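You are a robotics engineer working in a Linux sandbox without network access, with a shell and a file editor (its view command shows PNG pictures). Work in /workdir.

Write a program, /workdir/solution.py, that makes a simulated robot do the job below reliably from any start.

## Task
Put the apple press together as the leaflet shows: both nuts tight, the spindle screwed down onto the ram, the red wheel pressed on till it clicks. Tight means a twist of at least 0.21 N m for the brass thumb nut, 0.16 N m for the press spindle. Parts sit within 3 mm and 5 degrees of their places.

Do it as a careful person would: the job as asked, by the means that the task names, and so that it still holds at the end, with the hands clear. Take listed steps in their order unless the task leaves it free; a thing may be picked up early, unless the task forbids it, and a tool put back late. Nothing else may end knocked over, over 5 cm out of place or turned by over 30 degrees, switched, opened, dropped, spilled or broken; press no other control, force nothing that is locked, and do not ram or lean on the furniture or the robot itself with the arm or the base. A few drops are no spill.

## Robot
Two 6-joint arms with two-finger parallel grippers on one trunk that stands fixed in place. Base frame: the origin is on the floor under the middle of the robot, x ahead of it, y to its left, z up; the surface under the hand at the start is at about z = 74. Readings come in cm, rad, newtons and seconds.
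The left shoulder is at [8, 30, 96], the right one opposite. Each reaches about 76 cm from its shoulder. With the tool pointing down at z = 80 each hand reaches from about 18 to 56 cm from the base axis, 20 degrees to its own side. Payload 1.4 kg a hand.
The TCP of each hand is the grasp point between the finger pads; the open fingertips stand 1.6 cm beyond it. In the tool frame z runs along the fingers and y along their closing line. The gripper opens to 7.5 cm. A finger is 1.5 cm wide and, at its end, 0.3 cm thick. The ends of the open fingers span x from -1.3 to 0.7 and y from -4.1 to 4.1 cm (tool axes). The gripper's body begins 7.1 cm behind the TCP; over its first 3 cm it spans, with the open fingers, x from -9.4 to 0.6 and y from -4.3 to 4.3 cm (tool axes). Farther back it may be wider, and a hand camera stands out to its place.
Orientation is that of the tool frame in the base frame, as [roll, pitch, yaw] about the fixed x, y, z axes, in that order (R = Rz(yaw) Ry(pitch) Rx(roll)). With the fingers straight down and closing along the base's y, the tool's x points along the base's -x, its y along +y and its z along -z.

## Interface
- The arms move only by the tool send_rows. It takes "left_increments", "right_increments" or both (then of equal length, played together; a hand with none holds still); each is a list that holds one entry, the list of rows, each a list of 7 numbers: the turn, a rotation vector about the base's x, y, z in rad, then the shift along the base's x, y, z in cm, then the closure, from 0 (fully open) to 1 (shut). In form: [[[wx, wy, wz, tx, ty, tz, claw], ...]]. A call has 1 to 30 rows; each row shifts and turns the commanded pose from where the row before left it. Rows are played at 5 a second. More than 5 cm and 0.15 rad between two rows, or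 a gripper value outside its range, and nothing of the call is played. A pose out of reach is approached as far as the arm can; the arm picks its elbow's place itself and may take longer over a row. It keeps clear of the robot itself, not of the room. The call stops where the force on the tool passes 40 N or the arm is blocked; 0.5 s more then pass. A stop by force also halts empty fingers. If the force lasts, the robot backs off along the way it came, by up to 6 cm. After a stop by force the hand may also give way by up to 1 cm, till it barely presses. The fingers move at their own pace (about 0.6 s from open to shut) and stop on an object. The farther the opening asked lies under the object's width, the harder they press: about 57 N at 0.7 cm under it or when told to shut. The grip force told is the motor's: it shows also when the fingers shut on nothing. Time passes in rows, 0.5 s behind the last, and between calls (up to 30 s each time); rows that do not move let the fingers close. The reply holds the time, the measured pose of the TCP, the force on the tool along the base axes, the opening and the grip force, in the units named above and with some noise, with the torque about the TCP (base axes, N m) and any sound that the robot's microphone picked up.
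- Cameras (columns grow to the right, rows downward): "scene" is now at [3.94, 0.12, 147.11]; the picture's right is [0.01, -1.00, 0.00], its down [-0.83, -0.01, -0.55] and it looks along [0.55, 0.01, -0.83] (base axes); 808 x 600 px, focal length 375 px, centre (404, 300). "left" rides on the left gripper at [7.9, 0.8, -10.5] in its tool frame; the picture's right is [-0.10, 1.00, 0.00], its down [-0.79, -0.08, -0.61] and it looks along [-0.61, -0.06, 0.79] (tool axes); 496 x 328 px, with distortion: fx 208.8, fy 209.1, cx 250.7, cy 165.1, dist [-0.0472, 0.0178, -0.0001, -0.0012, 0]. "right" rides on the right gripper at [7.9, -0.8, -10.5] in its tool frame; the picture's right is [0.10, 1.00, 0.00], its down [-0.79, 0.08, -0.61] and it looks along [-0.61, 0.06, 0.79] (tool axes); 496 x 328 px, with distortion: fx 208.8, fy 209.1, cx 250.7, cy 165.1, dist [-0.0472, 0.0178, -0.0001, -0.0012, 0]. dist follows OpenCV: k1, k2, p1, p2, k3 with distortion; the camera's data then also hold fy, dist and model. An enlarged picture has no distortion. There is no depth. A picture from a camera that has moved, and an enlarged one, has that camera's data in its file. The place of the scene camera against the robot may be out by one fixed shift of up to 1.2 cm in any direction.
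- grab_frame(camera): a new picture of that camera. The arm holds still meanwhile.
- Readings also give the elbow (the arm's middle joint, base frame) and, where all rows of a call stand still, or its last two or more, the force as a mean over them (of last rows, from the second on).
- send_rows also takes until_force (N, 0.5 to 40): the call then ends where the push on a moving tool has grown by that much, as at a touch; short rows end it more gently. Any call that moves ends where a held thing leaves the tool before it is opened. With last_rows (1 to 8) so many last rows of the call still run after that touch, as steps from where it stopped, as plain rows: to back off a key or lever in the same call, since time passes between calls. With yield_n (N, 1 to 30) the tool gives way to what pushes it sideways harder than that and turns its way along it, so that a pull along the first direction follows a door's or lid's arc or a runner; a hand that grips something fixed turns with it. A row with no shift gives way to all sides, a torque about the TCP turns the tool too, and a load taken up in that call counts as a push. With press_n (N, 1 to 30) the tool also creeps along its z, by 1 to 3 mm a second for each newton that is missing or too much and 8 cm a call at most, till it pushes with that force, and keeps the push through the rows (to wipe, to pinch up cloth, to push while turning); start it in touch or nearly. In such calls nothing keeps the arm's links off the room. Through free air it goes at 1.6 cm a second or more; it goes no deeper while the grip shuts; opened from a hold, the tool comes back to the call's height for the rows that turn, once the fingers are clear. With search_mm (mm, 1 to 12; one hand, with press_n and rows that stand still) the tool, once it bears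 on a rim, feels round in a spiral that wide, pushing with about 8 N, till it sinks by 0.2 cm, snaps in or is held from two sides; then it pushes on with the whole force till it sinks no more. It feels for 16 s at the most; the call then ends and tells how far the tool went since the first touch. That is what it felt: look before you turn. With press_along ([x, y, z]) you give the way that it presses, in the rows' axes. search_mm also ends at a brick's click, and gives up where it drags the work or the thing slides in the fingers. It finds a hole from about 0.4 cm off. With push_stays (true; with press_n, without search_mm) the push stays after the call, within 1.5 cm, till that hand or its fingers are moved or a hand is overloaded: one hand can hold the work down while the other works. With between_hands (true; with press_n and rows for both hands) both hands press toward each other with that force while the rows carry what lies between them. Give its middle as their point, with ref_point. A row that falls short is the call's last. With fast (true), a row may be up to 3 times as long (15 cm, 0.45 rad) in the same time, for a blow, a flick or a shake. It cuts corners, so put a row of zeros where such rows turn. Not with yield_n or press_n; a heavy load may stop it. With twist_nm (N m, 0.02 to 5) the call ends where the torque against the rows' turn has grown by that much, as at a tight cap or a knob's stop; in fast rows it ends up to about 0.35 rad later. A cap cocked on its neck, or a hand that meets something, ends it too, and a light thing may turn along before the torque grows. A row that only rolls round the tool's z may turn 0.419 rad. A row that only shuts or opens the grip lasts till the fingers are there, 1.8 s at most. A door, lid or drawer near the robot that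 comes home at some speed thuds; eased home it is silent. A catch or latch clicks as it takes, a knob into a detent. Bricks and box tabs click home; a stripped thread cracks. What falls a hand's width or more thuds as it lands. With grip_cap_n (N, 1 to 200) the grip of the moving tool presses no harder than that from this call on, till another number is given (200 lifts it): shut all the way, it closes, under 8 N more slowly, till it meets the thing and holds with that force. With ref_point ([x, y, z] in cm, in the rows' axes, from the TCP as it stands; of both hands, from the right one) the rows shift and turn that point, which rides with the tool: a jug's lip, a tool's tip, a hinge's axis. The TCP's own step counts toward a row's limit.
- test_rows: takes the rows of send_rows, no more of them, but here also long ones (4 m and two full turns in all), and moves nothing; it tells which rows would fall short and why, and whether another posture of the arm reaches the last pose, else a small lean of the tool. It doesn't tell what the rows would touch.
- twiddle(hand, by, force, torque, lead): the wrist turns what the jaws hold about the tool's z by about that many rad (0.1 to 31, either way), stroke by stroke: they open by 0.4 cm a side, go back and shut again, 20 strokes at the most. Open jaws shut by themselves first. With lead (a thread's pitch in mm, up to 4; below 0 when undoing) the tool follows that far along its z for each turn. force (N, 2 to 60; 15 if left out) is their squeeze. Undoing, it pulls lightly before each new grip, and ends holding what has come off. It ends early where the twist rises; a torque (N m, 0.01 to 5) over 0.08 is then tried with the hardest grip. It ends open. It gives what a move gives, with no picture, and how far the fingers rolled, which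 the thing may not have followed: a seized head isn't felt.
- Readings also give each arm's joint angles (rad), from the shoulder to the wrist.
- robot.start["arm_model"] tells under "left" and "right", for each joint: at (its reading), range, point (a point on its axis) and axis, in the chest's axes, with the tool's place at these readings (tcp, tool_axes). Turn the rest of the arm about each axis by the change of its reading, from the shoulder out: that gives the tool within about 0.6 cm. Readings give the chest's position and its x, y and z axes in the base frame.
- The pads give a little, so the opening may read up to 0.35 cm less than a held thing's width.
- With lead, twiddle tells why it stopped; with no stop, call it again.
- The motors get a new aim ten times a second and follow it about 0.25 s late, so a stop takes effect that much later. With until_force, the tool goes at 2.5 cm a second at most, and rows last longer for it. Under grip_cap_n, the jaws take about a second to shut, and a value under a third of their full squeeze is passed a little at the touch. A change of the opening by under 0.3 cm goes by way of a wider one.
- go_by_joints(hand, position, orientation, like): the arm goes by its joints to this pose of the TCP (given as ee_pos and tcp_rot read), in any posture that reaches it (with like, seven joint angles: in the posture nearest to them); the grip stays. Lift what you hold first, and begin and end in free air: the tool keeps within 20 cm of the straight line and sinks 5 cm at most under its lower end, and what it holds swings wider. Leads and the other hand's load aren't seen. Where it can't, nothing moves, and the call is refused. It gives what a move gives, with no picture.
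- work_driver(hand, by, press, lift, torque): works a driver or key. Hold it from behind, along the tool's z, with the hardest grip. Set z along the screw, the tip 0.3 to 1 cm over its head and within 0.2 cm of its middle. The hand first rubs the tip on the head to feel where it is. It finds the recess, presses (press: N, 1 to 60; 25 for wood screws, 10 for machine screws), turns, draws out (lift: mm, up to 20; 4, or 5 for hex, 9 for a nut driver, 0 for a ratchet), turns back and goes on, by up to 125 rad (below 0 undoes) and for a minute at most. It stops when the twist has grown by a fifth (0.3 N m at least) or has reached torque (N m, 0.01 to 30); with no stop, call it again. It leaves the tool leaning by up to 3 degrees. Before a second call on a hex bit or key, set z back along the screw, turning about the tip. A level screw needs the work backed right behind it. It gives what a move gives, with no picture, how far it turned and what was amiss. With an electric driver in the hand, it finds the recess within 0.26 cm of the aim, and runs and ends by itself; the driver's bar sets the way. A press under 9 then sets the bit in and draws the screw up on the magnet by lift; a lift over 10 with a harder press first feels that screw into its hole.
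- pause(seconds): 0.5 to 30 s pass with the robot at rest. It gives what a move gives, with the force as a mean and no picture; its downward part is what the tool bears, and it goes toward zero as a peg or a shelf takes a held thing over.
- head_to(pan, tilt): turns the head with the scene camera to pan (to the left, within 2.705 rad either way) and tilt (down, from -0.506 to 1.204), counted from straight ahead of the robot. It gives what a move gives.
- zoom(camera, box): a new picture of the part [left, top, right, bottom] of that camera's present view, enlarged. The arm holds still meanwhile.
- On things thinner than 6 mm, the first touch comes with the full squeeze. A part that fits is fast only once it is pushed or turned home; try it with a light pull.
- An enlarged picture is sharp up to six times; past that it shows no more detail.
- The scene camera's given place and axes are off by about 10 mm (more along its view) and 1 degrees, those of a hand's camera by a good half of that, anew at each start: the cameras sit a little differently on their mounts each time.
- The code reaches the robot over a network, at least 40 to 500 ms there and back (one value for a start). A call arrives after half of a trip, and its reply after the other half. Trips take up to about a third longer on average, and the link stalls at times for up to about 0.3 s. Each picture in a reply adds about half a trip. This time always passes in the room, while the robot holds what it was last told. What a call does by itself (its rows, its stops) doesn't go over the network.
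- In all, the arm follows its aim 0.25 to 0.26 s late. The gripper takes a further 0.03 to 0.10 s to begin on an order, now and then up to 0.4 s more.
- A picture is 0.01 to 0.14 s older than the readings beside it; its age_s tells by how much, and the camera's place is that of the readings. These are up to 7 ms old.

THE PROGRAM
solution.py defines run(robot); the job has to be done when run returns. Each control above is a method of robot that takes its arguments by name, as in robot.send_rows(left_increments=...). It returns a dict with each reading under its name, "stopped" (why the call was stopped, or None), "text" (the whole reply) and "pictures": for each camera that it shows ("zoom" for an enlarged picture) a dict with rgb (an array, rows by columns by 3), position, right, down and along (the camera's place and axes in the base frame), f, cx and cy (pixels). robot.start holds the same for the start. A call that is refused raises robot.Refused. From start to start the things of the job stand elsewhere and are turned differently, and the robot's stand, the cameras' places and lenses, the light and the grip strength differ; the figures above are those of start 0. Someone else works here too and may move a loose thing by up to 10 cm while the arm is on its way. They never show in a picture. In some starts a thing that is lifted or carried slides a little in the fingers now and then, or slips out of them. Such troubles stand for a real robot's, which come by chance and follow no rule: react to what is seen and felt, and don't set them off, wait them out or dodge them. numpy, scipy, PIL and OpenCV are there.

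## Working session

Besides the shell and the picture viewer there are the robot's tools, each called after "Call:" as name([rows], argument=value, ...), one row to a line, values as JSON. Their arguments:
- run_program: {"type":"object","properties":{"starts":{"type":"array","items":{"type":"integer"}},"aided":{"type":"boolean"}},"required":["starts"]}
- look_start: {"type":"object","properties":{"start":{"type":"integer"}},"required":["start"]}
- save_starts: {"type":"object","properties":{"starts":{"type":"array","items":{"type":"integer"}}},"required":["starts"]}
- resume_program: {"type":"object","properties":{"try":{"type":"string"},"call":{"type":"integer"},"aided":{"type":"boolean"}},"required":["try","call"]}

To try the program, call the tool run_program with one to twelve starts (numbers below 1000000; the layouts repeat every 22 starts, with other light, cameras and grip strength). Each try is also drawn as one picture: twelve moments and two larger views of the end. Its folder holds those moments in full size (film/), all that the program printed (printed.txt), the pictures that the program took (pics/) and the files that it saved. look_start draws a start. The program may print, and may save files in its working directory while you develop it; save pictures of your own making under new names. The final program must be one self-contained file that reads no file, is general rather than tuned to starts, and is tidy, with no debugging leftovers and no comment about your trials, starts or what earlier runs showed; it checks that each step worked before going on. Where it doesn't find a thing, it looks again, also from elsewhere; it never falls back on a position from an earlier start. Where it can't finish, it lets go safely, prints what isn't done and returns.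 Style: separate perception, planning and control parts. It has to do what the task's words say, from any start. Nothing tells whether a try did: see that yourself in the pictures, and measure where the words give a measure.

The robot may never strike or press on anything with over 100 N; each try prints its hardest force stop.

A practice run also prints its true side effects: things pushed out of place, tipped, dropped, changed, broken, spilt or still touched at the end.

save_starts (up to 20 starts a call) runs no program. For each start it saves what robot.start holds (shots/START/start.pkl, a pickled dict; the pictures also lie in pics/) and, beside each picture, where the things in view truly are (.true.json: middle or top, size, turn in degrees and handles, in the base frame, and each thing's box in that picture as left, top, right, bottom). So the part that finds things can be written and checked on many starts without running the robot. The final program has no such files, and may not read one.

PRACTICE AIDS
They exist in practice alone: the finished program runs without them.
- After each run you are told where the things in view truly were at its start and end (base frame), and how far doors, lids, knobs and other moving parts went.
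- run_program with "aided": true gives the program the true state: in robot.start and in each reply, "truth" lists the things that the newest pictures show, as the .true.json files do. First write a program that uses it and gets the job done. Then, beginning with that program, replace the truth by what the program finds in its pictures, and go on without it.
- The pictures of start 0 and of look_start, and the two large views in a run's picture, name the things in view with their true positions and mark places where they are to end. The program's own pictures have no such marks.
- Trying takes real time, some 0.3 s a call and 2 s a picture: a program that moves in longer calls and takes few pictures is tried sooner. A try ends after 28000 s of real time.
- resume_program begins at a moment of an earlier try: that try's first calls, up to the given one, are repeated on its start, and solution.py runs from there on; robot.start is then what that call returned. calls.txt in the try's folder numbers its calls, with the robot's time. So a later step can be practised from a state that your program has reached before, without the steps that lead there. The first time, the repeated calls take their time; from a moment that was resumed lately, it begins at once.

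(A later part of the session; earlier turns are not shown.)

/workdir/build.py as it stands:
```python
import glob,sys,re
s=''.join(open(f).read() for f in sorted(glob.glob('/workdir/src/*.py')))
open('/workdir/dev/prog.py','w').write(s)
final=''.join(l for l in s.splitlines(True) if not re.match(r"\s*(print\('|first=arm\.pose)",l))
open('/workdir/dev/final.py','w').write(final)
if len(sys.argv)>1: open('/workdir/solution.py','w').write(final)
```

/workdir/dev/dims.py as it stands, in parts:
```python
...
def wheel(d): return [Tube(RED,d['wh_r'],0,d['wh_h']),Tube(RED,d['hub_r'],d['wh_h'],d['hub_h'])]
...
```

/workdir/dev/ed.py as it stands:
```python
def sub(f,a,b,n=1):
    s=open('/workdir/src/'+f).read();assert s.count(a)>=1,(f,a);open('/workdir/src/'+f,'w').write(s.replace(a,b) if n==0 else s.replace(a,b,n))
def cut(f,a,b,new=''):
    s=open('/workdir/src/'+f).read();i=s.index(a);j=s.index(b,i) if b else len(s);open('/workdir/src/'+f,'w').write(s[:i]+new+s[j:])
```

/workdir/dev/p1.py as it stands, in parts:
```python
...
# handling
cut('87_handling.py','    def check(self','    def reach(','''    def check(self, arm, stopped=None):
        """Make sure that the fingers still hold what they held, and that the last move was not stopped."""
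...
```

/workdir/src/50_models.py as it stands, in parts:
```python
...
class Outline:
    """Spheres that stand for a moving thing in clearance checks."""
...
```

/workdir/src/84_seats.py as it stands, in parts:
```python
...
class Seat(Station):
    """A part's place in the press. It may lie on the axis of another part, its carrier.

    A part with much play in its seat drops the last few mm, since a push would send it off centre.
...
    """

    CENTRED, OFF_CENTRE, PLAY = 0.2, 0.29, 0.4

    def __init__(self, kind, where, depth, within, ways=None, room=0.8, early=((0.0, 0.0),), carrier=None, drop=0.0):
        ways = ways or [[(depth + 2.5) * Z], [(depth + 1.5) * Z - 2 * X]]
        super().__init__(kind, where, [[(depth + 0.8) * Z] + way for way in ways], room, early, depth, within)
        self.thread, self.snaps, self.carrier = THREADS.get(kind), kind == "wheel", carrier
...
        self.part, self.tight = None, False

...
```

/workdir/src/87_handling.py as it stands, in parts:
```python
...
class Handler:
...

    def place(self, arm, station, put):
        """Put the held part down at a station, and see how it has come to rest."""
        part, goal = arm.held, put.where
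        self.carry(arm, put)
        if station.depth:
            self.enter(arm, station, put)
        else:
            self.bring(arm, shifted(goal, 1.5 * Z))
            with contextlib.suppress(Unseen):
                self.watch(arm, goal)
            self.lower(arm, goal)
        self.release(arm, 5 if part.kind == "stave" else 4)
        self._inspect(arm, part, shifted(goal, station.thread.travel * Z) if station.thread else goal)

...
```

```bash
cd /workdir; grep -h "PLAN\|dip\|lower\|centre\|INSP\|!!\|lifted\|##" runs/06[45]*/log.txt | cut -c1-170
```

```text
PLAN flanged hoop right w 0.96 lean -45 pinch [8.4 0.  1.1] early 0.0 -0.3/-0.1 from [ 50.5 -21.8  74. ] to [53.1  0.7 86.6] seat
   lifted 3.713123486020052
   before dip [0.04 0.05] [-0.22 -0.4   0.04] h 0.30
   after dip [0.03 0.02 1.18] [ 0.96 -1.48  0.03]
   centre [-0.01  0.02 -0.23]
   INSPECT flanged hoop [ 0.05  0.03 -0.02] [ 0.08 -0.04  0.04]
PLAN ram left w 2.96 lean -34 pinch [0.  0.  7.6] early 0 -0.0/-0.1 from [39.2  2.4 74. ] to [53.1  0.7 80. ] seat
   lifted 2.4334556092843798
   before dip [-0.05  0.08] [0.22 0.41 0.15] h 0.97
   after dip [ 0.17 -0.08  1.55] [-1.27 -1.98  0.15]
   lowered [ 0.08 -0.11  0.5 ] [-0.24 -0.35 -0.11]
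   centre [ 0.28 -0.05 -0.29]
   centre [ 0.23 -0.15 -0.14]
   INSPECT ram [-0.18  0.35 -0.  ] [-0.2   0.08  0.06]
!! SETBACK ('the ram does not sit right',) ['step', '_step', 'co', '_carry_out']
PLAN ram right w 2.96 lean -37 pinch [0.  0.  8.4] early 0 -0.0/-0.0 from [52.8  0.8 80.1] to [53.1  0.7 80. ] seat
   lifted 3.2531434692067336
   before dip [-0.03  0.07] [0.05 0.21 0.02] h 0.86
   after dip [0.13 0.23 1.97] [ 1.48 -2.07  0.02]
   lowered [0.09 0.24 0.6 ] [ 0.26 -0.12  0.14]
   centre [ 0.23  0.16 -0.12]
   centre [-0.14 -0.04 -0.24]
   INSPECT ram [0.08 0.36 0.  ] [-0.15 -0.02  0.07]
PLAN flanged hoop right w 0.96 lean -35 pinch [8.4 0.  1.1] early 0.0 -0.3/-0.1 from [ 64. -40.  74.] to [ 57.8 -15.1  86.6] seat
   lifted 2.9865514060285108
   before dip [0.03 0.03] [ 0.08 -0.34 -0.15] h 0.63
   after dip [0.05 0.06 1.13] [ 0.69 -1.83 -0.15]
   centre [-0.02  0.03 -0.24]
   INSPECT flanged hoop [-0.15  0.38  0.09] [0.05 0.01 0.07]
PLAN ram right w 2.96 lean -34 pinch [0.  0.  7.6] early 0 -0.0/-0.1 from [ 48.1 -34.8  74. ] to [ 57.8 -15.1  80. ] seat
   lifted 3.7878424333726173
   before dip [ 0.09 -0.  ] [ 0.04 -0.44 -0.14] h 0.50
   after dip [0.32 0.07 1.91] [ 0.85 -2.93 -0.16]
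   lowered [-0.08  0.01  0.17] [-0.02 -0.14  0.16]
   centre [-0.04 -0.01 -0.54]
   INSPECT ram [0.1  0.12 0.  ] [-0.19 -0.01  0.09]
```

```bash
cd /workdir/dev; python3 - <<'E'
from ed import *
cut('87_handling.py','    def centre(self, arm, seat, goal):','    def place(self, arm, station, put):')
sub('87_handling.py','''            if station.drop:
                self.centre(arm, station, goal)
''','')
sub('84_seats.py','''        self.drop, self.tolerance = drop, self.CENTRED if drop else self.PLAY
''','''        self.drop, self.tolerance = drop, self.CENTRED if kind == "flanged hoop" else self.PLAY
''')
sub('84_seats.py','''since a push would send it off centre.
''','''since a push would send it off centre.
    Only the flanged hoop, on the staves' tops, has play enough to sit too far off; it is held to a closer tolerance.
''')
E
cd ..; python3 build.py; echo "import sys; sys.path.insert(0,'/workdir/dev'); from e22 import run" > solution.py; python3 -c "
import sys; sys.path.insert(0,'dev'); import e22, final; print('ok')"
```

```text
ok
```

```bash
cd /workdir; python3 - <<'E'
import ast,re,collections
s=open('dev/final.py').read();t=ast.parse(s)
names=collections.Counter(re.findall(r'[A-Za-z_]\w*',s))
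for n in ast.walk(t):
    if isinstance(n,(ast.FunctionDef,ast.ClassDef)) and names[n.name]<2 and not n.name.startswith('__'): print('unused def',n.name)
    if isinstance(n,ast.Name) and isinstance(n.ctx,ast.Store) and names[n.id]<2 and n.id!='_': print('unused name',n.id,n.lineno)
    if isinstance(n,ast.Attribute) and isinstance(n.ctx,ast.Store) and names[n.attr]<2: print('unused attr',n.attr,n.lineno)
    if isinstance(n,ast.FunctionDef):
        src=ast.get_source_segment(s,n)
        for a in n.args.args:
            if a.arg!='self' and len(re.findall(r'\b'+a.arg+r'\b',src))<2: print('unused arg',n.name,a.arg)
        for m in ast.walk(n):
            if isinstance(m,ast.Name) and isinstance(m.ctx,ast.Store) and m.id!='_' and len(re.findall(r'\b'+m.id+r'\b',src))<2: print('unused local',n.name,m.id)
print(max(map(len,s.splitlines())),sum(len(l)>135 for l in s.splitlines()),len(s.splitlines()))
print([l for l in s.splitlines() if '#' in l and '====' not in l and '# --' not in l])
E
sed -n 1,45p src/10_geometry.py; cat src/57_search.py | sed -n 60,160p
```

```text
unused def grown
unused local _table_outline sizes
138 7 2988
['# Geometry. Lengths are in cm, angles in rad, poses are 4 x 4 matrices.', '# Solids and bodies', '# Arm kinematics', "# Perception: fitting the models' edges to pictures", '# Shapes of the parts (origin: middle of the underside) and of the grippers', '# The least turn about its upright axis after which a thing looks the same; 0 for a round one.', '# Cross-sections of a finger: z, inner y, outer y, front x inside and outside, back x.', "# The robot's own plate, shoulder columns and mast, with the margin that it keeps from them.", '# The world model', '# Perception: finding things anywhere on the table', "# Calibration: from the motors' readings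 to the true pose of a tool", '# Control of the arms', '# Perception: looking with the cameras', '# Perception: the survey of the table', '# Planning: clearances and routes', '# Planning: grasps', '# Planning: which arm takes which part where, and with which grasp', '# Planning: where each part belongs', '# Control: moves through free air, and getting to know the arms', '# Control: picking up, lining up and letting go', '# Control: screwing parts down', '# The job']
import contextlib
import copy
import functools
import itertools

import cv2
import numpy as np
from scipy.linalg import block_diag, eigh
from scipy.spatial import ConvexHull, KDTree
from scipy.spatial.transform import Rotation

# =============================================================================
# Geometry. Lengths are in cm, angles in rad, poses are 4 x 4 matrices.
# =============================================================================

X, Y, Z = np.eye(3)
DEG = np.pi / 180


def unit(v):
    v = np.asarray(v, float)
    return v / np.maximum(np.linalg.norm(v, axis=-1, keepdims=True), 1e-12)


def rot(vector):
    """Rotation matrix of a rotation vector."""
    return Rotation.from_rotvec(np.array(vector, float)).as_matrix()


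def rotvec(matrix):
    return Rotation.from_matrix(np.array(matrix)).as_rotvec()


def pose(position=(0, 0, 0), rotation=None):
    result = np.eye(4)
    result[:3, 3] = position
    if rotation is not None:
        result[:3, :3] = rotation
    return result


def upright(x, y, z, yaw=0.0):
    return pose((x, y, z), rot(Z * yaw))


        self.gains = None

    def _table_outline(self):
        plain = cv2.morphologyEx((self.odds[TABLE] > 0.6).astype(np.uint8), cv2.MORPH_OPEN, disc(4))
        count, labels, sizes, _ = cv2.connectedComponentsWithStats(plain)
        points = grid((38, 80), (-50, 50), 1.5)
        votes = np.bincount(labels[self._cells(points[self.view.shows(points)])[0]], minlength=count)
        votes[0] = 0
        outline = np.zeros_like(plain)
        if votes.any():
            table = np.isin(labels, np.flatnonzero(votes > 0.03 * votes.max()))
            cv2.fillConvexPoly(outline, cv2.convexHull(cv2.findNonZero(table.astype(np.uint8))), 1)
        return outline > 0

    def _cells(self, points):
        pixels, depth = self.view.project(points)
        cells = np.clip((pixels + 0.5) / self.STEP, 0, np.array(self.depth.shape[::-1]) - 1).astype(int)
        return (cells[..., 1], cells[..., 0]), np.where(np.all(np.abs(pixels + 0.5 - (cells + 0.5) * self.STEP) < 2, -1), depth, np.inf)

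    def explain(self, bodies):
        eye, along = self.view.camera.position, self.view.camera.pose[:3, 2]
        for body in bodies:
            (rows, columns), _ = self._cells(corners_of(body))
            window = np.s_[rows.min():rows.max() + 1, columns.min():columns.max() + 1]
            rows, columns = np.mgrid[window]
            rays = self.view.rays((np.column_stack([columns.ravel(), rows.ravel()]) + 0.5) * self.STEP - 0.5)
            depth, material = cast([body], eye, rays)[:2]
            depth = (depth * np.abs(rays @ along)).reshape(rows.shape)
            self.known[window] = np.where(depth < self.depth[window], material.reshape(rows.shape), self.known[window])
            self.depth[window] = np.minimum(depth, self.depth[window])
        self.gains = None

    def gain(self, points, materials):
        """From 1, where a point would explain something new, to -1, where the picture speaks against it."""
        if self.gains is None:
            explained = np.max([cv2.dilate((self.known == m).astype(np.uint8), disc(3)) * odds for m, odds in enumerate(self.odds)], 0)
            standing = np.isfinite(self.depth).astype(np.uint8)
            explained = np.maximum(explained, (cv2.dilate(standing, disc(6)) - standing) * self.grey)
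            self.gains = self.shown * (1 - explained) - 0.8 * (1 - self.shown)
        cells, depth = self._cells(points)
        return np.where((depth > 3) & (depth < self.depth[cells] + 0.3), self.gains[(materials, *cells)], 0)

    def on_table(self, points):
        """Whether some points lie on the table, with nothing unknown on them."""
        cells, depth = self._cells(points)
        plain = (self.odds[TABLE][cells] > 0.5) | (cv2.dilate(np.isfinite(self.depth).astype(np.uint8), disc(6))[cells] > 0)
        return np.isfinite(depth) & self.table[cells] & plain


def likely_poses(clues, kind, rest, places, count):
    """The places and yaws at which a thing, resting in some way, explains the most, with their scores."""
    points, materials = marks_of(kind)
    points = apply(rest, points)
    period = PERIODS[kind] if rest[2, 2] > 0.99 else 2 * np.pi
    size = np.linalg.norm(points[:, :2], axis=1).max()
    yaws = np.arange(0, max(period, 1e-6), np.clip(0.9 / size, 3 * DEG, 30 * DEG))

    def scores(spots, turns, chosen):
        turned_points = np.einsum("nij,pj->npi", rot(np.outer(yaws, Z)), points[chosen]).astype(np.float32)
        where = places[spots, None].astype(np.float32) + turned_points[turns]
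        return clues.gain(where, materials[chosen]).mean(1)

    spots, turns = (index.ravel() for index in np.mgrid[:len(places), :len(yaws)])
    for used, kept in ((4, 40000), (16, 2000), (160, 2000)):
        score = scores(spots, turns, slice(used))
        best = np.argsort(-score)[:kept]
        spots, turns, score = spots[best], turns[best], score[best]
    found = []
    while len(found) < count and len(score) and score[0] > 0.08:
        found.append((score[0], upright(*places[spots[0]], yaws[turns[0]]) @ rest))
        apart = (np.linalg.norm(places[spots] - places[spots[0]], axis=1) > max(1.2, 0.3 * size)) \
            | (np.abs(wrap(yaws[turns] - yaws[turns[0]], max(period, 1e-6))) > 25 * DEG)
        spots, turns, score = spots[apart], turns[apart], score[apart]
    return found


def resting_spread(part, shift, turn):
    """Covariance of a thing that can only slide and turn on what it stands on."""
    if part.askew:
        return spread(max(turn, 2), max(shift, 0.2))
    is_round = not PERIODS[part.kind] and tilt_of(part.pose) < 0.1
    return spread((0.05, 0.05, 0 if is_round else turn), (shift, shift, 0.01))


def find(kind, clues, bodies, places, rests=(np.eye(4),), count=4):
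    """The best fitting thing of a kind that the clues hold, or None. In a near view its edges have to fit closely."""
    guesses = sorted((guess for rest in rests for guess in likely_poses(clues, kind, rest, places, count)), key=lambda g: -g[0])
    best, best_merit, near = None, 0, clues.view.camera.parent is not None
    for score, where in guesses[:2 * count]:
        if score < 0.45 * guesses[0][0] or best_merit > 1.25 * score + 0.5:
            break
        part = Part(kind, where)
        part.cov = resting_spread(part, 0.5, 12 if kind == "spindle" else 7)
        fit = Fit([clues.view], [part], bodies + [part], [part], passes=2 + near)
        points, materials = marks_of(kind)
        score = clues.gain(apply(part.pose, points), materials).mean()
        part.merit = score + fit.support[part]
        if score > 0.12 and fit.support[part] > 0.55 and fit.seen[part] > 12 and part.merit > best_merit \
                and (not near or fit.evidence() > 2):
            best, best_merit = part, part.merit
    return best
```

```bash
cd /workdir; cat build.py; head -30 src/10_geometry.py; grep -n "grown" src/*.py; grep -n "sizes" src/57_search.py; wc -l src/*.py
```

```text
import glob,sys,re
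s=''.join(open(f).read() for f in sorted(glob.glob('/workdir/src/*.py')))
open('/workdir/dev/prog.py','w').write(s)
final=''.join(l for l in s.splitlines(True) if not re.match(r"\s*(print\('|first=arm\.pose)",l))
open('/workdir/dev/final.py','w').write(final)
if len(sys.argv)>1: open('/workdir/solution.py','w').write(final)
import contextlib
import copy
import functools
import itertools

import cv2
import numpy as np
from scipy.linalg import block_diag, eigh
from scipy.spatial import ConvexHull, KDTree
from scipy.spatial.transform import Rotation

# =============================================================================
# Geometry. Lengths are in cm, angles in rad, poses are 4 x 4 matrices.
# =============================================================================

X, Y, Z = np.eye(3)
DEG = np.pi / 180


def unit(v):
    v = np.asarray(v, float)
    return v / np.maximum(np.linalg.norm(v, axis=-1, keepdims=True), 1e-12)


def rot(vector):
    """Rotation matrix of a rotation vector."""
    return Rotation.from_rotvec(np.array(vector, float)).as_matrix()


def rotvec(matrix):
src/50_models.py:142:    def grown(self, margin):
64:        count, labels, sizes, _ = cv2.connectedComponentsWithStats(plain)
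    87 src/10_geometry.py
   175 src/20_solids.py
    81 src/30_kinematics.py
   301 src/40_edges.py
   179 src/50_models.py
   118 src/55_world.py
   160 src/57_search.py
    90 src/60_calibration.py
   257 src/70_arm.py
    95 src/75_sight.py
   160 src/77_survey.py
   122 src/80_routes.py
   154 src/82_grasps.py
   247 src/83_planner.py
    74 src/84_seats.py
   113 src/85_moves.py
   308 src/87_handling.py
    94 src/88_fastening.py
   189 src/95_job.py
  3004 total
```

```bash
cd /workdir; sed -n 120,160p src/50_models.py; sed -n 55,80p src/57_search.py; cat src/95_job.py
```

```text
            Tube(ROBOT, 1.6, -1.6, 1.6, at=pose(CAMERA_BOX * (1, side, 1))),
            rod(np.array([-1, 0.2 * side, -12]), CAMERA_BOX * (1, side, 1), 0.7)]


# The robot's own plate, shoulder columns and mast, with the margin that it keeps from them.
TRUNK = Body("trunk", [box(ROBOT, (-20, 17), (-46, 46), (79, 87.5)), Tube(ROBOT, 5, 87, 140),
                       *[Tube(ROBOT, 7, 87, 102, at=pose((5.5, side * 30, 0))) for side in (-1, 1)]])


class Outline:
    """Spheres that stand for a moving thing in clearance checks."""

    def __init__(self, spheres):
        spheres = np.array(spheres, float).reshape(-1, 4)
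        self.points, self.radii = spheres[:, :3], spheres[:, 3]

    def __add__(self, other):
        return Outline(np.column_stack([np.vstack([self.points, other.points]), np.append(self.radii, other.radii)]))

    def moved(self, where):
        return Outline(np.column_stack([apply(where, self.points), self.radii]))

    def grown(self, margin):
        return Outline(np.column_stack([self.points, self.radii + margin]))


def string_of(a, b, radius, spacing):
    """Spheres in a row from a to b."""
    count = int(np.ceil(np.linalg.norm(np.subtract(b, a)) / spacing)) + 1
    return [(*point, radius) for point in np.linspace(a, b, count)]


@functools.lru_cache(maxsize=None)
def gripper_outline(side, width):
    """The gripper at an opening. The parts far from the fingertips carry a wider margin."""
    spheres = []
    for z in (1.38, 0.9, 0.4, -0.1, -0.6, -1.2, -1.9, -2.7, -3.6, -4.5, -5.4, -6.8):
        inner, outer, front, _, back = (np.interp(-z, -FINGER[:, 0], FINGER[:, k]) for k in range(1, 6))
        radius = (outer - inner) / 2
        for sign in (-1, 1):
            y = sign * (width / 2 + inner + radius)
        self.shown = self.odds[:BLACK + 1].copy()
        self.shown[STEEL] *= np.maximum(busy, ramp(colours.mean(2), 0.6, 0.5))
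        self.depth = np.full(size[::-1], np.inf)
        self.table = self._table_outline()
        self.known = np.where(self.table, TABLE, ROOM)
        self.gains = None

    def _table_outline(self):
        plain = cv2.morphologyEx((self.odds[TABLE] > 0.6).astype(np.uint8), cv2.MORPH_OPEN, disc(4))
        count, labels, sizes, _ = cv2.connectedComponentsWithStats(plain)
        points = grid((38, 80), (-50, 50), 1.5)
        votes = np.bincount(labels[self._cells(points[self.view.shows(points)])[0]], minlength=count)
        votes[0] = 0
        outline = np.zeros_like(plain)
        if votes.any():
            table = np.isin(labels, np.flatnonzero(votes > 0.03 * votes.max()))
            cv2.fillConvexPoly(outline, cv2.convexHull(cv2.findNonZero(table.astype(np.uint8))), 1)
        return outline > 0

    def _cells(self, points):
        pixels, depth = self.view.project(points)
        cells = np.clip((pixels + 0.5) / self.STEP, 0, np.array(self.depth.shape[::-1]) - 1).astype(int)
        return (cells[..., 1], cells[..., 0]), np.where(np.all(np.abs(pixels + 0.5 - (cells + 0.5) * self.STEP) < 2, -1), depth, np.inf)

    def explain(self, bodies):
        eye, along = self.view.camera.position, self.view.camera.pose[:3, 2]


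# =============================================================================
# The job
# =============================================================================

class Job:
    """Works through the seats in the leaflet's order: look, plan, act, and after a setback back off and look again."""

    HEAD_AIMS = ((0.0, 0.95), (0.08, 0.9), (-0.08, 1.0))
    PATIENCE, CLEARINGS = 12, 14

    def __init__(self, robot):
        self.rig, self.world = Rig(robot), World()
        self.sight, self.planner = Sight(self.rig, self.world), Planner(self.rig, self.world)
        self.survey, self.mover = Survey(self.sight), Mover(self.sight)
        self.handler = Handler(self.mover)
        self.fastener = Fastener(self.handler)
        self.seats, self.upset, self.stirred = [], False, False
        self.at_hand, self.clearings = set(), 0
        self.most_done, self.idle_steps = 0, 0

    def run(self):
        if any(self._attempt(self._get_ready, aim) for aim in self.HEAD_AIMS):
            self._work()
        self._finish()

    def _attempt(self, action, *arguments):
        try:
            action(*arguments)
        except (Setback, self.rig.robot.Refused, np.linalg.LinAlgError) as setback:
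            print(f"Setback: {setback}")
            self.upset = True
            return False
        return True

    def _work(self):
        while self.idle_steps < self.PATIENCE and (self.upset or not all(seat.done for seat in self.seats)):
            self._attempt(self._step)
            done = sum(int(seat.done) + int(seat.part is not None) for seat in self.seats)
            if done > self.most_done:
                self.most_done, self.idle_steps, self.planner.failed = done, 0, []
            self.idle_steps += 1

    def _finish(self):
        """Leave the hands empty and clear, look at the result and say what is wanting."""
        for _ in range(3):
            if self._attempt(self._clear_hands):
                break
        if self.seats:
            self._attempt(self._look_round)
        undone = [f"{seat.kind} ({'not fitted' if seat.part is None else 'not tight'})" for seat in self.seats if not seat.done]
        print("Not done: " + (", ".join(undone) or "everything") if undone or not self.seats else "The press is assembled.")

    # -- getting ready --------------------------------------------------------

    def _get_ready(self, head_aim):
        if self.upset:
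            self._clear_hands()
        else:
            self.mover.clear_the_view()
        self.survey.first(self.sight.aim_head(*head_aim))
        for arm in (self.rig.right, self.rig.left):
            self.mover.calibrate(arm)
        self._look_out()
        press = self.world.one("press")
        self.seats = self.planner.stave_order(stave_seats(press), self.world.all("stave")) + other_seats(press)

    # -- looking --------------------------------------------------------------

    def _clear_hands(self):
        """After a setback back off and set down what is held; then park both arms."""
        for arm in self.rig.arms if self.upset else ():
            self.handler.back_off(arm)
            if arm.held is not None:
                refuge = self.planner.refuge(arm)
                if refuge is None:
                    raise Setback(f"no place to set the {arm.held.kind} down")
                self.handler.put_away(arm, *refuge)
        for arm in sorted(self.rig.arms, key=lambda arm: arm.side * arm.q[0]):
            self.mover.park(arm)
        self.upset = False

    def _look_round(self):
        """Check the loose parts and those fitted last, and search the panorama for what is missing."""
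        recent = list(dict.fromkeys(seat.kind for seat in self.seats if seat.part is not None))[-2:]
        doubtful = [part for part in self.world.parts if not part.fitted or part.kind in recent]
        self.survey.refresh(doubtful, [(seat.kind, seat.where) for seat in self.seats if seat.kind in [*recent, self._next_seat().kind]])
        self._take_stock()

    def _look_out(self):
        """Search with the hand cameras, where the head camera cannot see, for what is still missing."""
        for arm, q, spots in self.mover.lookouts(self.survey.hidden_spots(), 8) if self.survey.missing() else ():
            self.mover.go(arm, q, FULL_WIDTH)
            self.sight.fix(arm, [self.sight.hand_view(arm)], [part for part in self.world.parts if part.kind in ("press", "rack")])
            self.survey.search(self.sight.hand_view(arm, spots, 6))
            if not self.survey.missing():
                return

    def _take_stock(self):
        """Note which part sits in which seat."""
        for seat in self.seats:
            if seat.carrier and self.world.one(seat.carrier) and self.world.one(seat.carrier).fitted:
                seat.where[:2, 3] = self.world.one(seat.carrier).position[:2]
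            if seat.part not in self.world.parts:
                parts = self.world.loose() if self.rig.snapped or not seat.snaps else []
                seat.part, seat.tight = next((part for part in parts if seat.holds(part)), None), False
            if seat.part is not None:
                seat.part.fitted, seat.part.askew, seat.tolerance = True, False, seat.PLAY

    # -- one step -------------------------------------------------------------

    def _next_seat(self):
        return next((seat for seat in self.seats if not seat.done), self.seats[-1])

    def _seat_for(self, part):
        return next(seat for seat in self.seats if seat.kind == part.kind and seat.part is None)

    def _later(self, part):
        """Stand-ins for the parts that will be in the press when it is a part's turn."""
        before = self.seats[:self.seats.index(self._seat_for(part))]
        return [Part(seat.kind, seat.where) for seat in before if seat.part is None]

    def _step(self):
        if self.upset or self.stirred or self._next_seat().kind != "stave" or not self.survey.undisturbed():
            self._clear_hands()
            self._look_round()
            self._look_out()
        seat = self._next_seat()
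        if seat.part is None:
            clearing = self._clearing_move()
            self.stirred = clearing is not None
            self._carry_out(clearing or self._move_toward(seat))
        elif not seat.done:
            self._screw(seat)

    def _aside(self, part):
        return self.planner.aside(part, self._seat_for(part), self._later(part))

    def _clearing_move(self):
        """A move that brings a part within reach, or away from where the growing press would shut it in."""
        for part in self.world.loose():
            if part.kind != "stave" and part not in self.at_hand and self.clearings < self.CLEARINGS:
                move = self.planner.rake(part)
                if move is None and self.planner.shut_in(part, self._later(part)):
                    move = self._aside(part)
                if move is not None:
                    self.clearings, self.idle_steps = self.clearings + 1, 0
                    return move
                self.at_hand.add(part)
        return None

    def _move_toward(self, seat):
        parts = self.world.loose(seat.kind)
        parts = [part for part in parts if part.askew or tilt_of(part.pose) > 0.2] or parts
        if not parts:
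            raise Setback(f"no {seat.kind} is to be found")
        move = self.planner.next_move(parts, seat)
        if move is None or move.rating < self.planner.AWKWARD:
            blocker = self.planner.blocker(parts, seat)
            move = blocker and self._aside(blocker) or move
        if move is None:
            raise Setback(f"no way to get the {seat.kind} to its place")
        return move

    def _carry_out(self, move):
        self.planner.failed.append((move.arm, move.grasp))
        self.handler.pick(move)
        if isinstance(move.station, Stroke):
            self.handler.rake(move.arm, move.station, move.put)
            self.handler.place(move.arm, move.source, move.get)
        else:
            self.handler.place(move.arm, move.station, move.put)
        self._take_stock()
        if isinstance(move.station, Seat) and not move.part.fitted:
            move.part.askew = True
            move.station.relent()
            raise Setback(f"the {move.part.kind} does not sit right")
        self.planner.failed.pop()

    def _screw(self, seat):
        sweep = self.planner.sweep(seat.part, seat)
        if sweep is None:
            raise Setback(f"no room to turn the {seat.kind}")
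        self.fastener.screw(seat, sweep)


def run(robot):
    Job(robot).run()
```

```bash
cd /workdir; python3 - <<'E'
import re
p='src/50_models.py'; s=open(p).read()
a='''
    def grown(self, margin):
        return Outline(np.column_stack([self.points, self.radii + margin]))
'''
assert a in s; open(p,'w').write(s.replace(a,''))
p='src/57_search.py'; s=open(p).read()
a="count, labels, sizes, _ = cv2.connectedComponentsWithStats(plain)"
assert a in s; open(p,'w').write(s.replace(a,"count, labels = cv2.connectedComponents(plain)"))
p='src/10_geometry.py'; s=open(p).read()
open(p,'w').write('''"""Puts the apple press together: staves, black hoop, flanged hoop, ram, beam, two nuts, spindle, wheel.

Perception fits solid models of the parts to the pictures, planning picks grasps and routes among them,
and control carries these out by sight and touch. Each step is checked before the next one begins.
"""

'''+s)
E
grep -n "^# [A-Z]" src/*.py | cut -c1-170; python3 build.py x; python3 -c "import ast;ast.parse(open('/workdir/solution.py').read())"; python3 -m pyflakes solution.py 2>/dev/null | head; wc solution.py; grep -n "print(" solution.py
```

```text
src/10_geometry.py:19:# Geometry. Lengths are in cm, angles in rad, poses are 4 x 4 matrices.
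src/20_solids.py:4:# Solids and bodies
src/30_kinematics.py:4:# Arm kinematics
src/40_edges.py:4:# Perception: fitting the models' edges to pictures
src/50_models.py:4:# Shapes of the parts (origin: middle of the underside) and of the grippers
src/50_models.py:75:# The least turn about its upright axis after which a thing looks the same; 0 for a round one.
src/50_models.py:98:# Cross-sections of a finger: z, inner y, outer y, front x inside and outside, back x.
src/50_models.py:124:# The robot's own plate, shoulder columns and mast, with the margin that it keeps from them.
src/55_world.py:4:# The world model
src/57_search.py:4:# Perception: finding things anywhere on the table
src/60_calibration.py:4:# Calibration: from the motors' readings to the true pose of a tool
src/70_arm.py:4:# Control of the arms
src/75_sight.py:4:# Perception: looking with the cameras
src/77_survey.py:4:# Perception: the survey of the table
src/80_routes.py:4:# Planning: clearances and routes
src/82_grasps.py:4:# Planning: grasps
src/83_planner.py:4:# Planning: which arm takes which part where, and with which grasp
src/84_seats.py:4:# Planning: where each part belongs
src/85_moves.py:4:# Control: moves through free air, and getting to know the arms
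src/87_handling.py:4:# Control: picking up, lining up and letting go
src/88_fastening.py:4:# Control: screwing parts down
src/95_job.py:4:# The job
  2991  17730 152286 solution.py
2834:            print(f"Setback: {setback}")
2855:        print("Not done: " + (", ".join(undone) or "everything") if undone or not self.seats else "The press is assembled.")
```

Call:
run_program(starts=[34,36,37,38])

```text
start 34: the program ran to its end; ended at 2236 s after 1216 calls; force stops 0; side effects: none; picture: runs/066_start34/film.png
truly, at the start (base frame, cm): oak stave middle [34.3, 33.3, 79.6], turned -90.0 degrees; oak stave middle [34.3, 29.1, 79.6], turned -90.0 degrees; oak stave middle [34.3, 24.9, 79.6], turned -90.0 degrees; oak stave middle [34.3, 20.7, 79.6], turned -90.0 degrees; oak stave middle [39.5, 33.3, 79.6], turned -90.0 degrees; oak stave middle [39.5, 29.1, 79.6], turned -90.0 degrees; oak stave middle [39.5, 24.9, 79.6], turned -90.0 degrees; oak stave middle [39.5, 20.7, 79.6], turned -90.0 degrees; oak stave middle [44.7, 33.3, 79.6], turned -90.0 degrees; oak stave middle [44.7, 29.1, 79.6], turned -90.0 degrees; oak stave middle [44.7, 24.9, 79.6], turned -90.0 degrees; oak stave middle [44.7, 20.7, 79.6], turned -90.0 degrees; black hoop middle [36.8, 4.9, 74.8], turned -42.0 degrees; flanged hoop middle [60.1, -26.0, 74.8], turned -173.0 degrees; pressing ram middle [43.5, -21.0, 78.9], turned -90.0 degrees; cross beam middle [33.1, -30.5, 75.6], turned -80.0 degrees
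truly, at the end (base frame, cm): oak stave middle [47.2, 2.8, 83.0], turned -120.0 degrees; oak stave middle [49.2, 4.9, 83.0], turned -150.0 degrees; oak stave middle [56.9, -2.8, 83.0], turned -120.0 degrees; oak stave middle [57.6, 0.0, 83.0], turned -90.0 degrees; oak stave middle [52.0, 5.6, 83.0], turned -180.0 degrees; oak stave middle [46.4, 0.0, 83.0], turned 90.0 degrees; oak stave middle [54.8, 4.9, 83.0], turned -30.0 degrees; oak stave middle [56.9, 2.8, 83.0], turned -60.0 degrees; oak stave middle [49.2, -4.9, 83.0], turned 150.0 degrees; oak stave middle [54.8, -4.8, 83.0], turned -151.0 degrees; oak stave middle [47.2, -2.8, 83.0], turned -60.0 degrees; oak stave middle [52.0, -5.6, 83.0], turned 180.0 degrees; black hoop middle [52.1, 0.0, 80.8], turned 0.0 degrees; flanged hoop middle [51.9, -0.1, 87.5], turned 180.0 degrees; pressing ram middle [51.9, -0.1, 84.9], turned -71.0 degrees; cross beam middle [52.0, 0.1, 93.1], turned -90.0 degrees
Setback: the beam slipped out of the fingers
Setback: the fingers did not close on the nut
Setback: the fingers did not close on the nut
Setback: the fingers did not close on the nut
Setback: the fingers did not close on the nut
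Setback: the fingers did not close on the nut
Setback: the spindle slipped out of the fingers
Setback: no way to get the spindle to its place
Setback: no way to get the spindle to its place
Setback: no way to get the spindle to its place
Setback: no way to get the spindle to its place
Setback: no way to get the spindle to its place
Setback: no way to get the spindle to its place
Setback: no way to get the spindle to its place
Setback: no way to get the spindle to its place
Setback: no way to get the spindle to its place
Setback: no way to get the spindle to its place
Not done: spindle (not fitted), wheel (not fitted)

start 36: the program ran to its end; ended at 2878 s after 1237 calls; force stops 0; side effects: none; picture: runs/066_start36/film.png
truly, at the start (base frame, cm): oak stave middle [34.3, 33.3, 79.6], turned -90.0 degrees; oak stave middle [34.3, 29.1, 79.6], turned -90.0 degrees; oak stave middle [34.3, 24.9, 79.6], turned -90.0 degrees; oak stave middle [34.3, 20.7, 79.6], turned -90.0 degrees; oak stave middle [39.5, 33.3, 79.6], turned -90.0 degrees; oak stave middle [39.5, 29.1, 79.6], turned -90.0 degrees; oak stave middle [39.5, 24.9, 79.6], turned -90.0 degrees; oak stave middle [39.5, 20.7, 79.6], turned -90.0 degrees; oak stave middle [44.7, 33.3, 79.6], turned -90.0 degrees; oak stave middle [44.7, 29.1, 79.6], turned -90.0 degrees; oak stave middle [44.7, 24.9, 79.6], turned -90.0 degrees; oak stave middle [44.7, 20.7, 79.6], turned -90.0 degrees; black hoop middle [58.7, 30.8, 74.8], turned 104.0 degrees; flanged hoop middle [64.1, -22.3, 74.8], turned -87.0 degrees; pressing ram middle [35.3, 1.1, 78.9], turned -19.0 degrees; cross beam middle [35.0, -31.1, 75.6], turned 102.0 degrees
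truly, at the end (base frame, cm): oak stave middle [49.2, 4.9, 83.0], turned -150.0 degrees; oak stave middle [47.2, 2.8, 83.0], turned -120.0 degrees; oak stave middle [52.0, -5.6, 83.0], turned -180.0 degrees; oak stave middle [56.8, -2.8, 83.0], turned -119.0 degrees; oak stave middle [54.8, 4.9, 83.0], turned 150.0 degrees; oak stave middle [54.8, -4.8, 83.0], turned -150.0 degrees; oak stave middle [56.9, 2.8, 83.0], turned -60.0 degrees; oak stave middle [57.6, 0.0, 83.0], turned -90.0 degrees; oak stave middle [52.0, 5.6, 83.0], turned 180.0 degrees; oak stave middle [46.4, 0.0, 83.0], turned 90.0 degrees; oak stave middle [49.2, -4.9, 83.0], turned -30.0 degrees; oak stave middle [47.1, -2.9, 83.0], turned -60.0 degrees; black hoop middle [52.1, -0.1, 80.8], turned 180.0 degrees; flanged hoop middle [51.9, -0.1, 87.5], turned 0.0 degrees; pressing ram middle [52.1, -0.1, 84.9], turned -39.0 degrees; cross beam middle [52.1, 0.1, 93.1], turned 90.0 degrees
The press is assembled.

start 37: the program ran to its end; ended at 2571 s after 1312 calls; force stops 1, the hardest at 40 N; side effects: none; picture: runs/066_start37/film.png
truly, at the start (base frame, cm): oak stave middle [39.3, 33.3, 79.6], turned -90.0 degrees; oak stave middle [39.3, 29.1, 79.6], turned -90.0 degrees; oak stave middle [39.3, 24.9, 79.6], turned -90.0 degrees; oak stave middle [39.3, 20.7, 79.6], turned -90.0 degrees; oak stave middle [44.5, 33.3, 79.6], turned -90.0 degrees; oak stave middle [44.5, 29.1, 79.6], turned -90.0 degrees; oak stave middle [44.5, 24.9, 79.6], turned -90.0 degrees; oak stave middle [44.5, 20.7, 79.6], turned -90.0 degrees; oak stave middle [49.7, 33.3, 79.6], turned -90.0 degrees; oak stave middle [49.7, 29.1, 79.6], turned -90.0 degrees; oak stave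 middle [49.7, 24.9, 79.6], turned -90.0 degrees; oak stave middle [49.7, 20.7, 79.6], turned -90.0 degrees; black hoop middle [75.6, 35.1, 74.8], turned -163.0 degrees; flanged hoop middle [66.2, -25.1, 74.8], turned -99.0 degrees; pressing ram middle [42.2, -21.8, 78.9], turned -94.0 degrees; cross beam middle [41.0, -0.3, 75.6], turned 64.0 degrees
truly, at the end (base frame, cm): oak stave middle [57.0, 5.6, 83.0], turned -180.0 degrees; oak stave middle [57.0, -5.6, 83.0], turned -180.0 degrees; oak stave middle [59.8, 4.8, 83.0], turned -30.0 degrees; oak stave middle [62.6, 0.0, 83.0], turned -90.0 degrees; oak stave middle [59.8, -4.8, 83.0], turned -149.0 degrees; oak stave middle [61.9, -2.8, 83.0], turned -120.0 degrees; oak stave middle [54.2, -4.9, 83.0], turned -30.0 degrees; oak stave middle [61.8, 2.8, 83.0], turned -60.0 degrees; oak stave middle [51.4, 0.0, 83.0], turned 90.0 degrees; oak stave middle [52.1, -2.8, 83.0], turned -60.0 degrees; oak stave middle [54.2, 4.8, 83.0], turned 30.0 degrees; oak stave middle [52.2, 2.8, 83.0], turned -120.0 degrees; black hoop middle [57.0, -0.1, 80.8], turned -180.0 degrees; flanged hoop middle [57.1, 0.0, 87.4], turned -180.0 degrees; pressing ram middle [57.2, 0.1, 84.9], turned -73.0 degrees; cross beam middle [57.0, 0.1, 93.1], turned 90.0 degrees
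Setback: the left arm was stopped: stopped in row 6 (left hand): the force on the tool passed its limit at 40 N (the readings are from after the stop); the commanded pose is now the measured one
Setback: the fingers did not close on the nut
The press is assembled.

start 38: the program ran to its end; ended at 233 s after 134 calls; force stops 0; side effects: none; picture: runs/066_start38/film.png
truly, at the start (base frame, cm): oak stave middle [44.3, 28.3, 79.6], turned -90.0 degrees; oak stave middle [44.3, 24.1, 79.6], turned -90.0 degrees; oak stave middle [44.3, 19.9, 79.6], turned -90.0 degrees; oak stave middle [44.3, 15.7, 79.6], turned -90.0 degrees; oak stave middle [49.5, 28.3, 79.6], turned -90.0 degrees; oak stave middle [49.5, 24.1, 79.6], turned -90.0 degrees; oak stave middle [49.5, 19.9, 79.6], turned -90.0 degrees; oak stave middle [49.5, 15.7, 79.6], turned -90.0 degrees; oak stave middle [54.7, 28.3, 79.6], turned -90.0 degrees; oak stave middle [54.7, 24.1, 79.6], turned -90.0 degrees; oak stave middle [54.7, 19.9, 79.6], turned -90.0 degrees; oak stave middle [54.7, 15.7, 79.6], turned -90.0 degrees; black hoop middle [69.1, 18.0, 74.8], turned 127.0 degrees; flanged hoop middle [69.4, -25.3, 74.8], turned -17.0 degrees; pressing ram middle [46.9, -2.5, 78.9], turned -174.0 degrees; cross beam middle [42.6, -31.0, 75.6], turned -87.0 degrees
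truly, at the end (base frame, cm): oak stave middle [44.3, 28.3, 79.6], turned -90.0 degrees; oak stave middle [44.3, 24.1, 79.6], turned -90.0 degrees; oak stave middle [44.3, 19.9, 79.6], turned -90.0 degrees; oak stave middle [44.3, 15.7, 79.6], turned -90.0 degrees; oak stave middle [49.5, 28.3, 79.6], turned -90.0 degrees; oak stave middle [49.5, 24.1, 79.6], turned -90.0 degrees; oak stave middle [49.5, 19.9, 79.6], turned -90.0 degrees; oak stave middle [49.5, 15.7, 79.6], turned -90.0 degrees; oak stave middle [54.7, 28.3, 79.6], turned -90.0 degrees; oak stave middle [54.7, 24.1, 79.6], turned -90.0 degrees; oak stave middle [54.7, 19.9, 79.6], turned -90.0 degrees; oak stave middle [54.7, 15.7, 79.6], turned -90.0 degrees; black hoop middle [69.1, 18.0, 74.8], turned 127.0 degrees; flanged hoop middle [69.4, -25.3, 74.8], turned -17.0 degrees; pressing ram middle [46.9, -2.5, 78.9], turned -174.0 degrees; cross beam middle [42.6, -31.0, 75.6], turned -87.0 degrees
Setback: the left hand's camera does not find its fingers
Setback: the left hand's camera does not find its fingers
Setback: the left hand's camera does not find its fingers
Not done: everything
```

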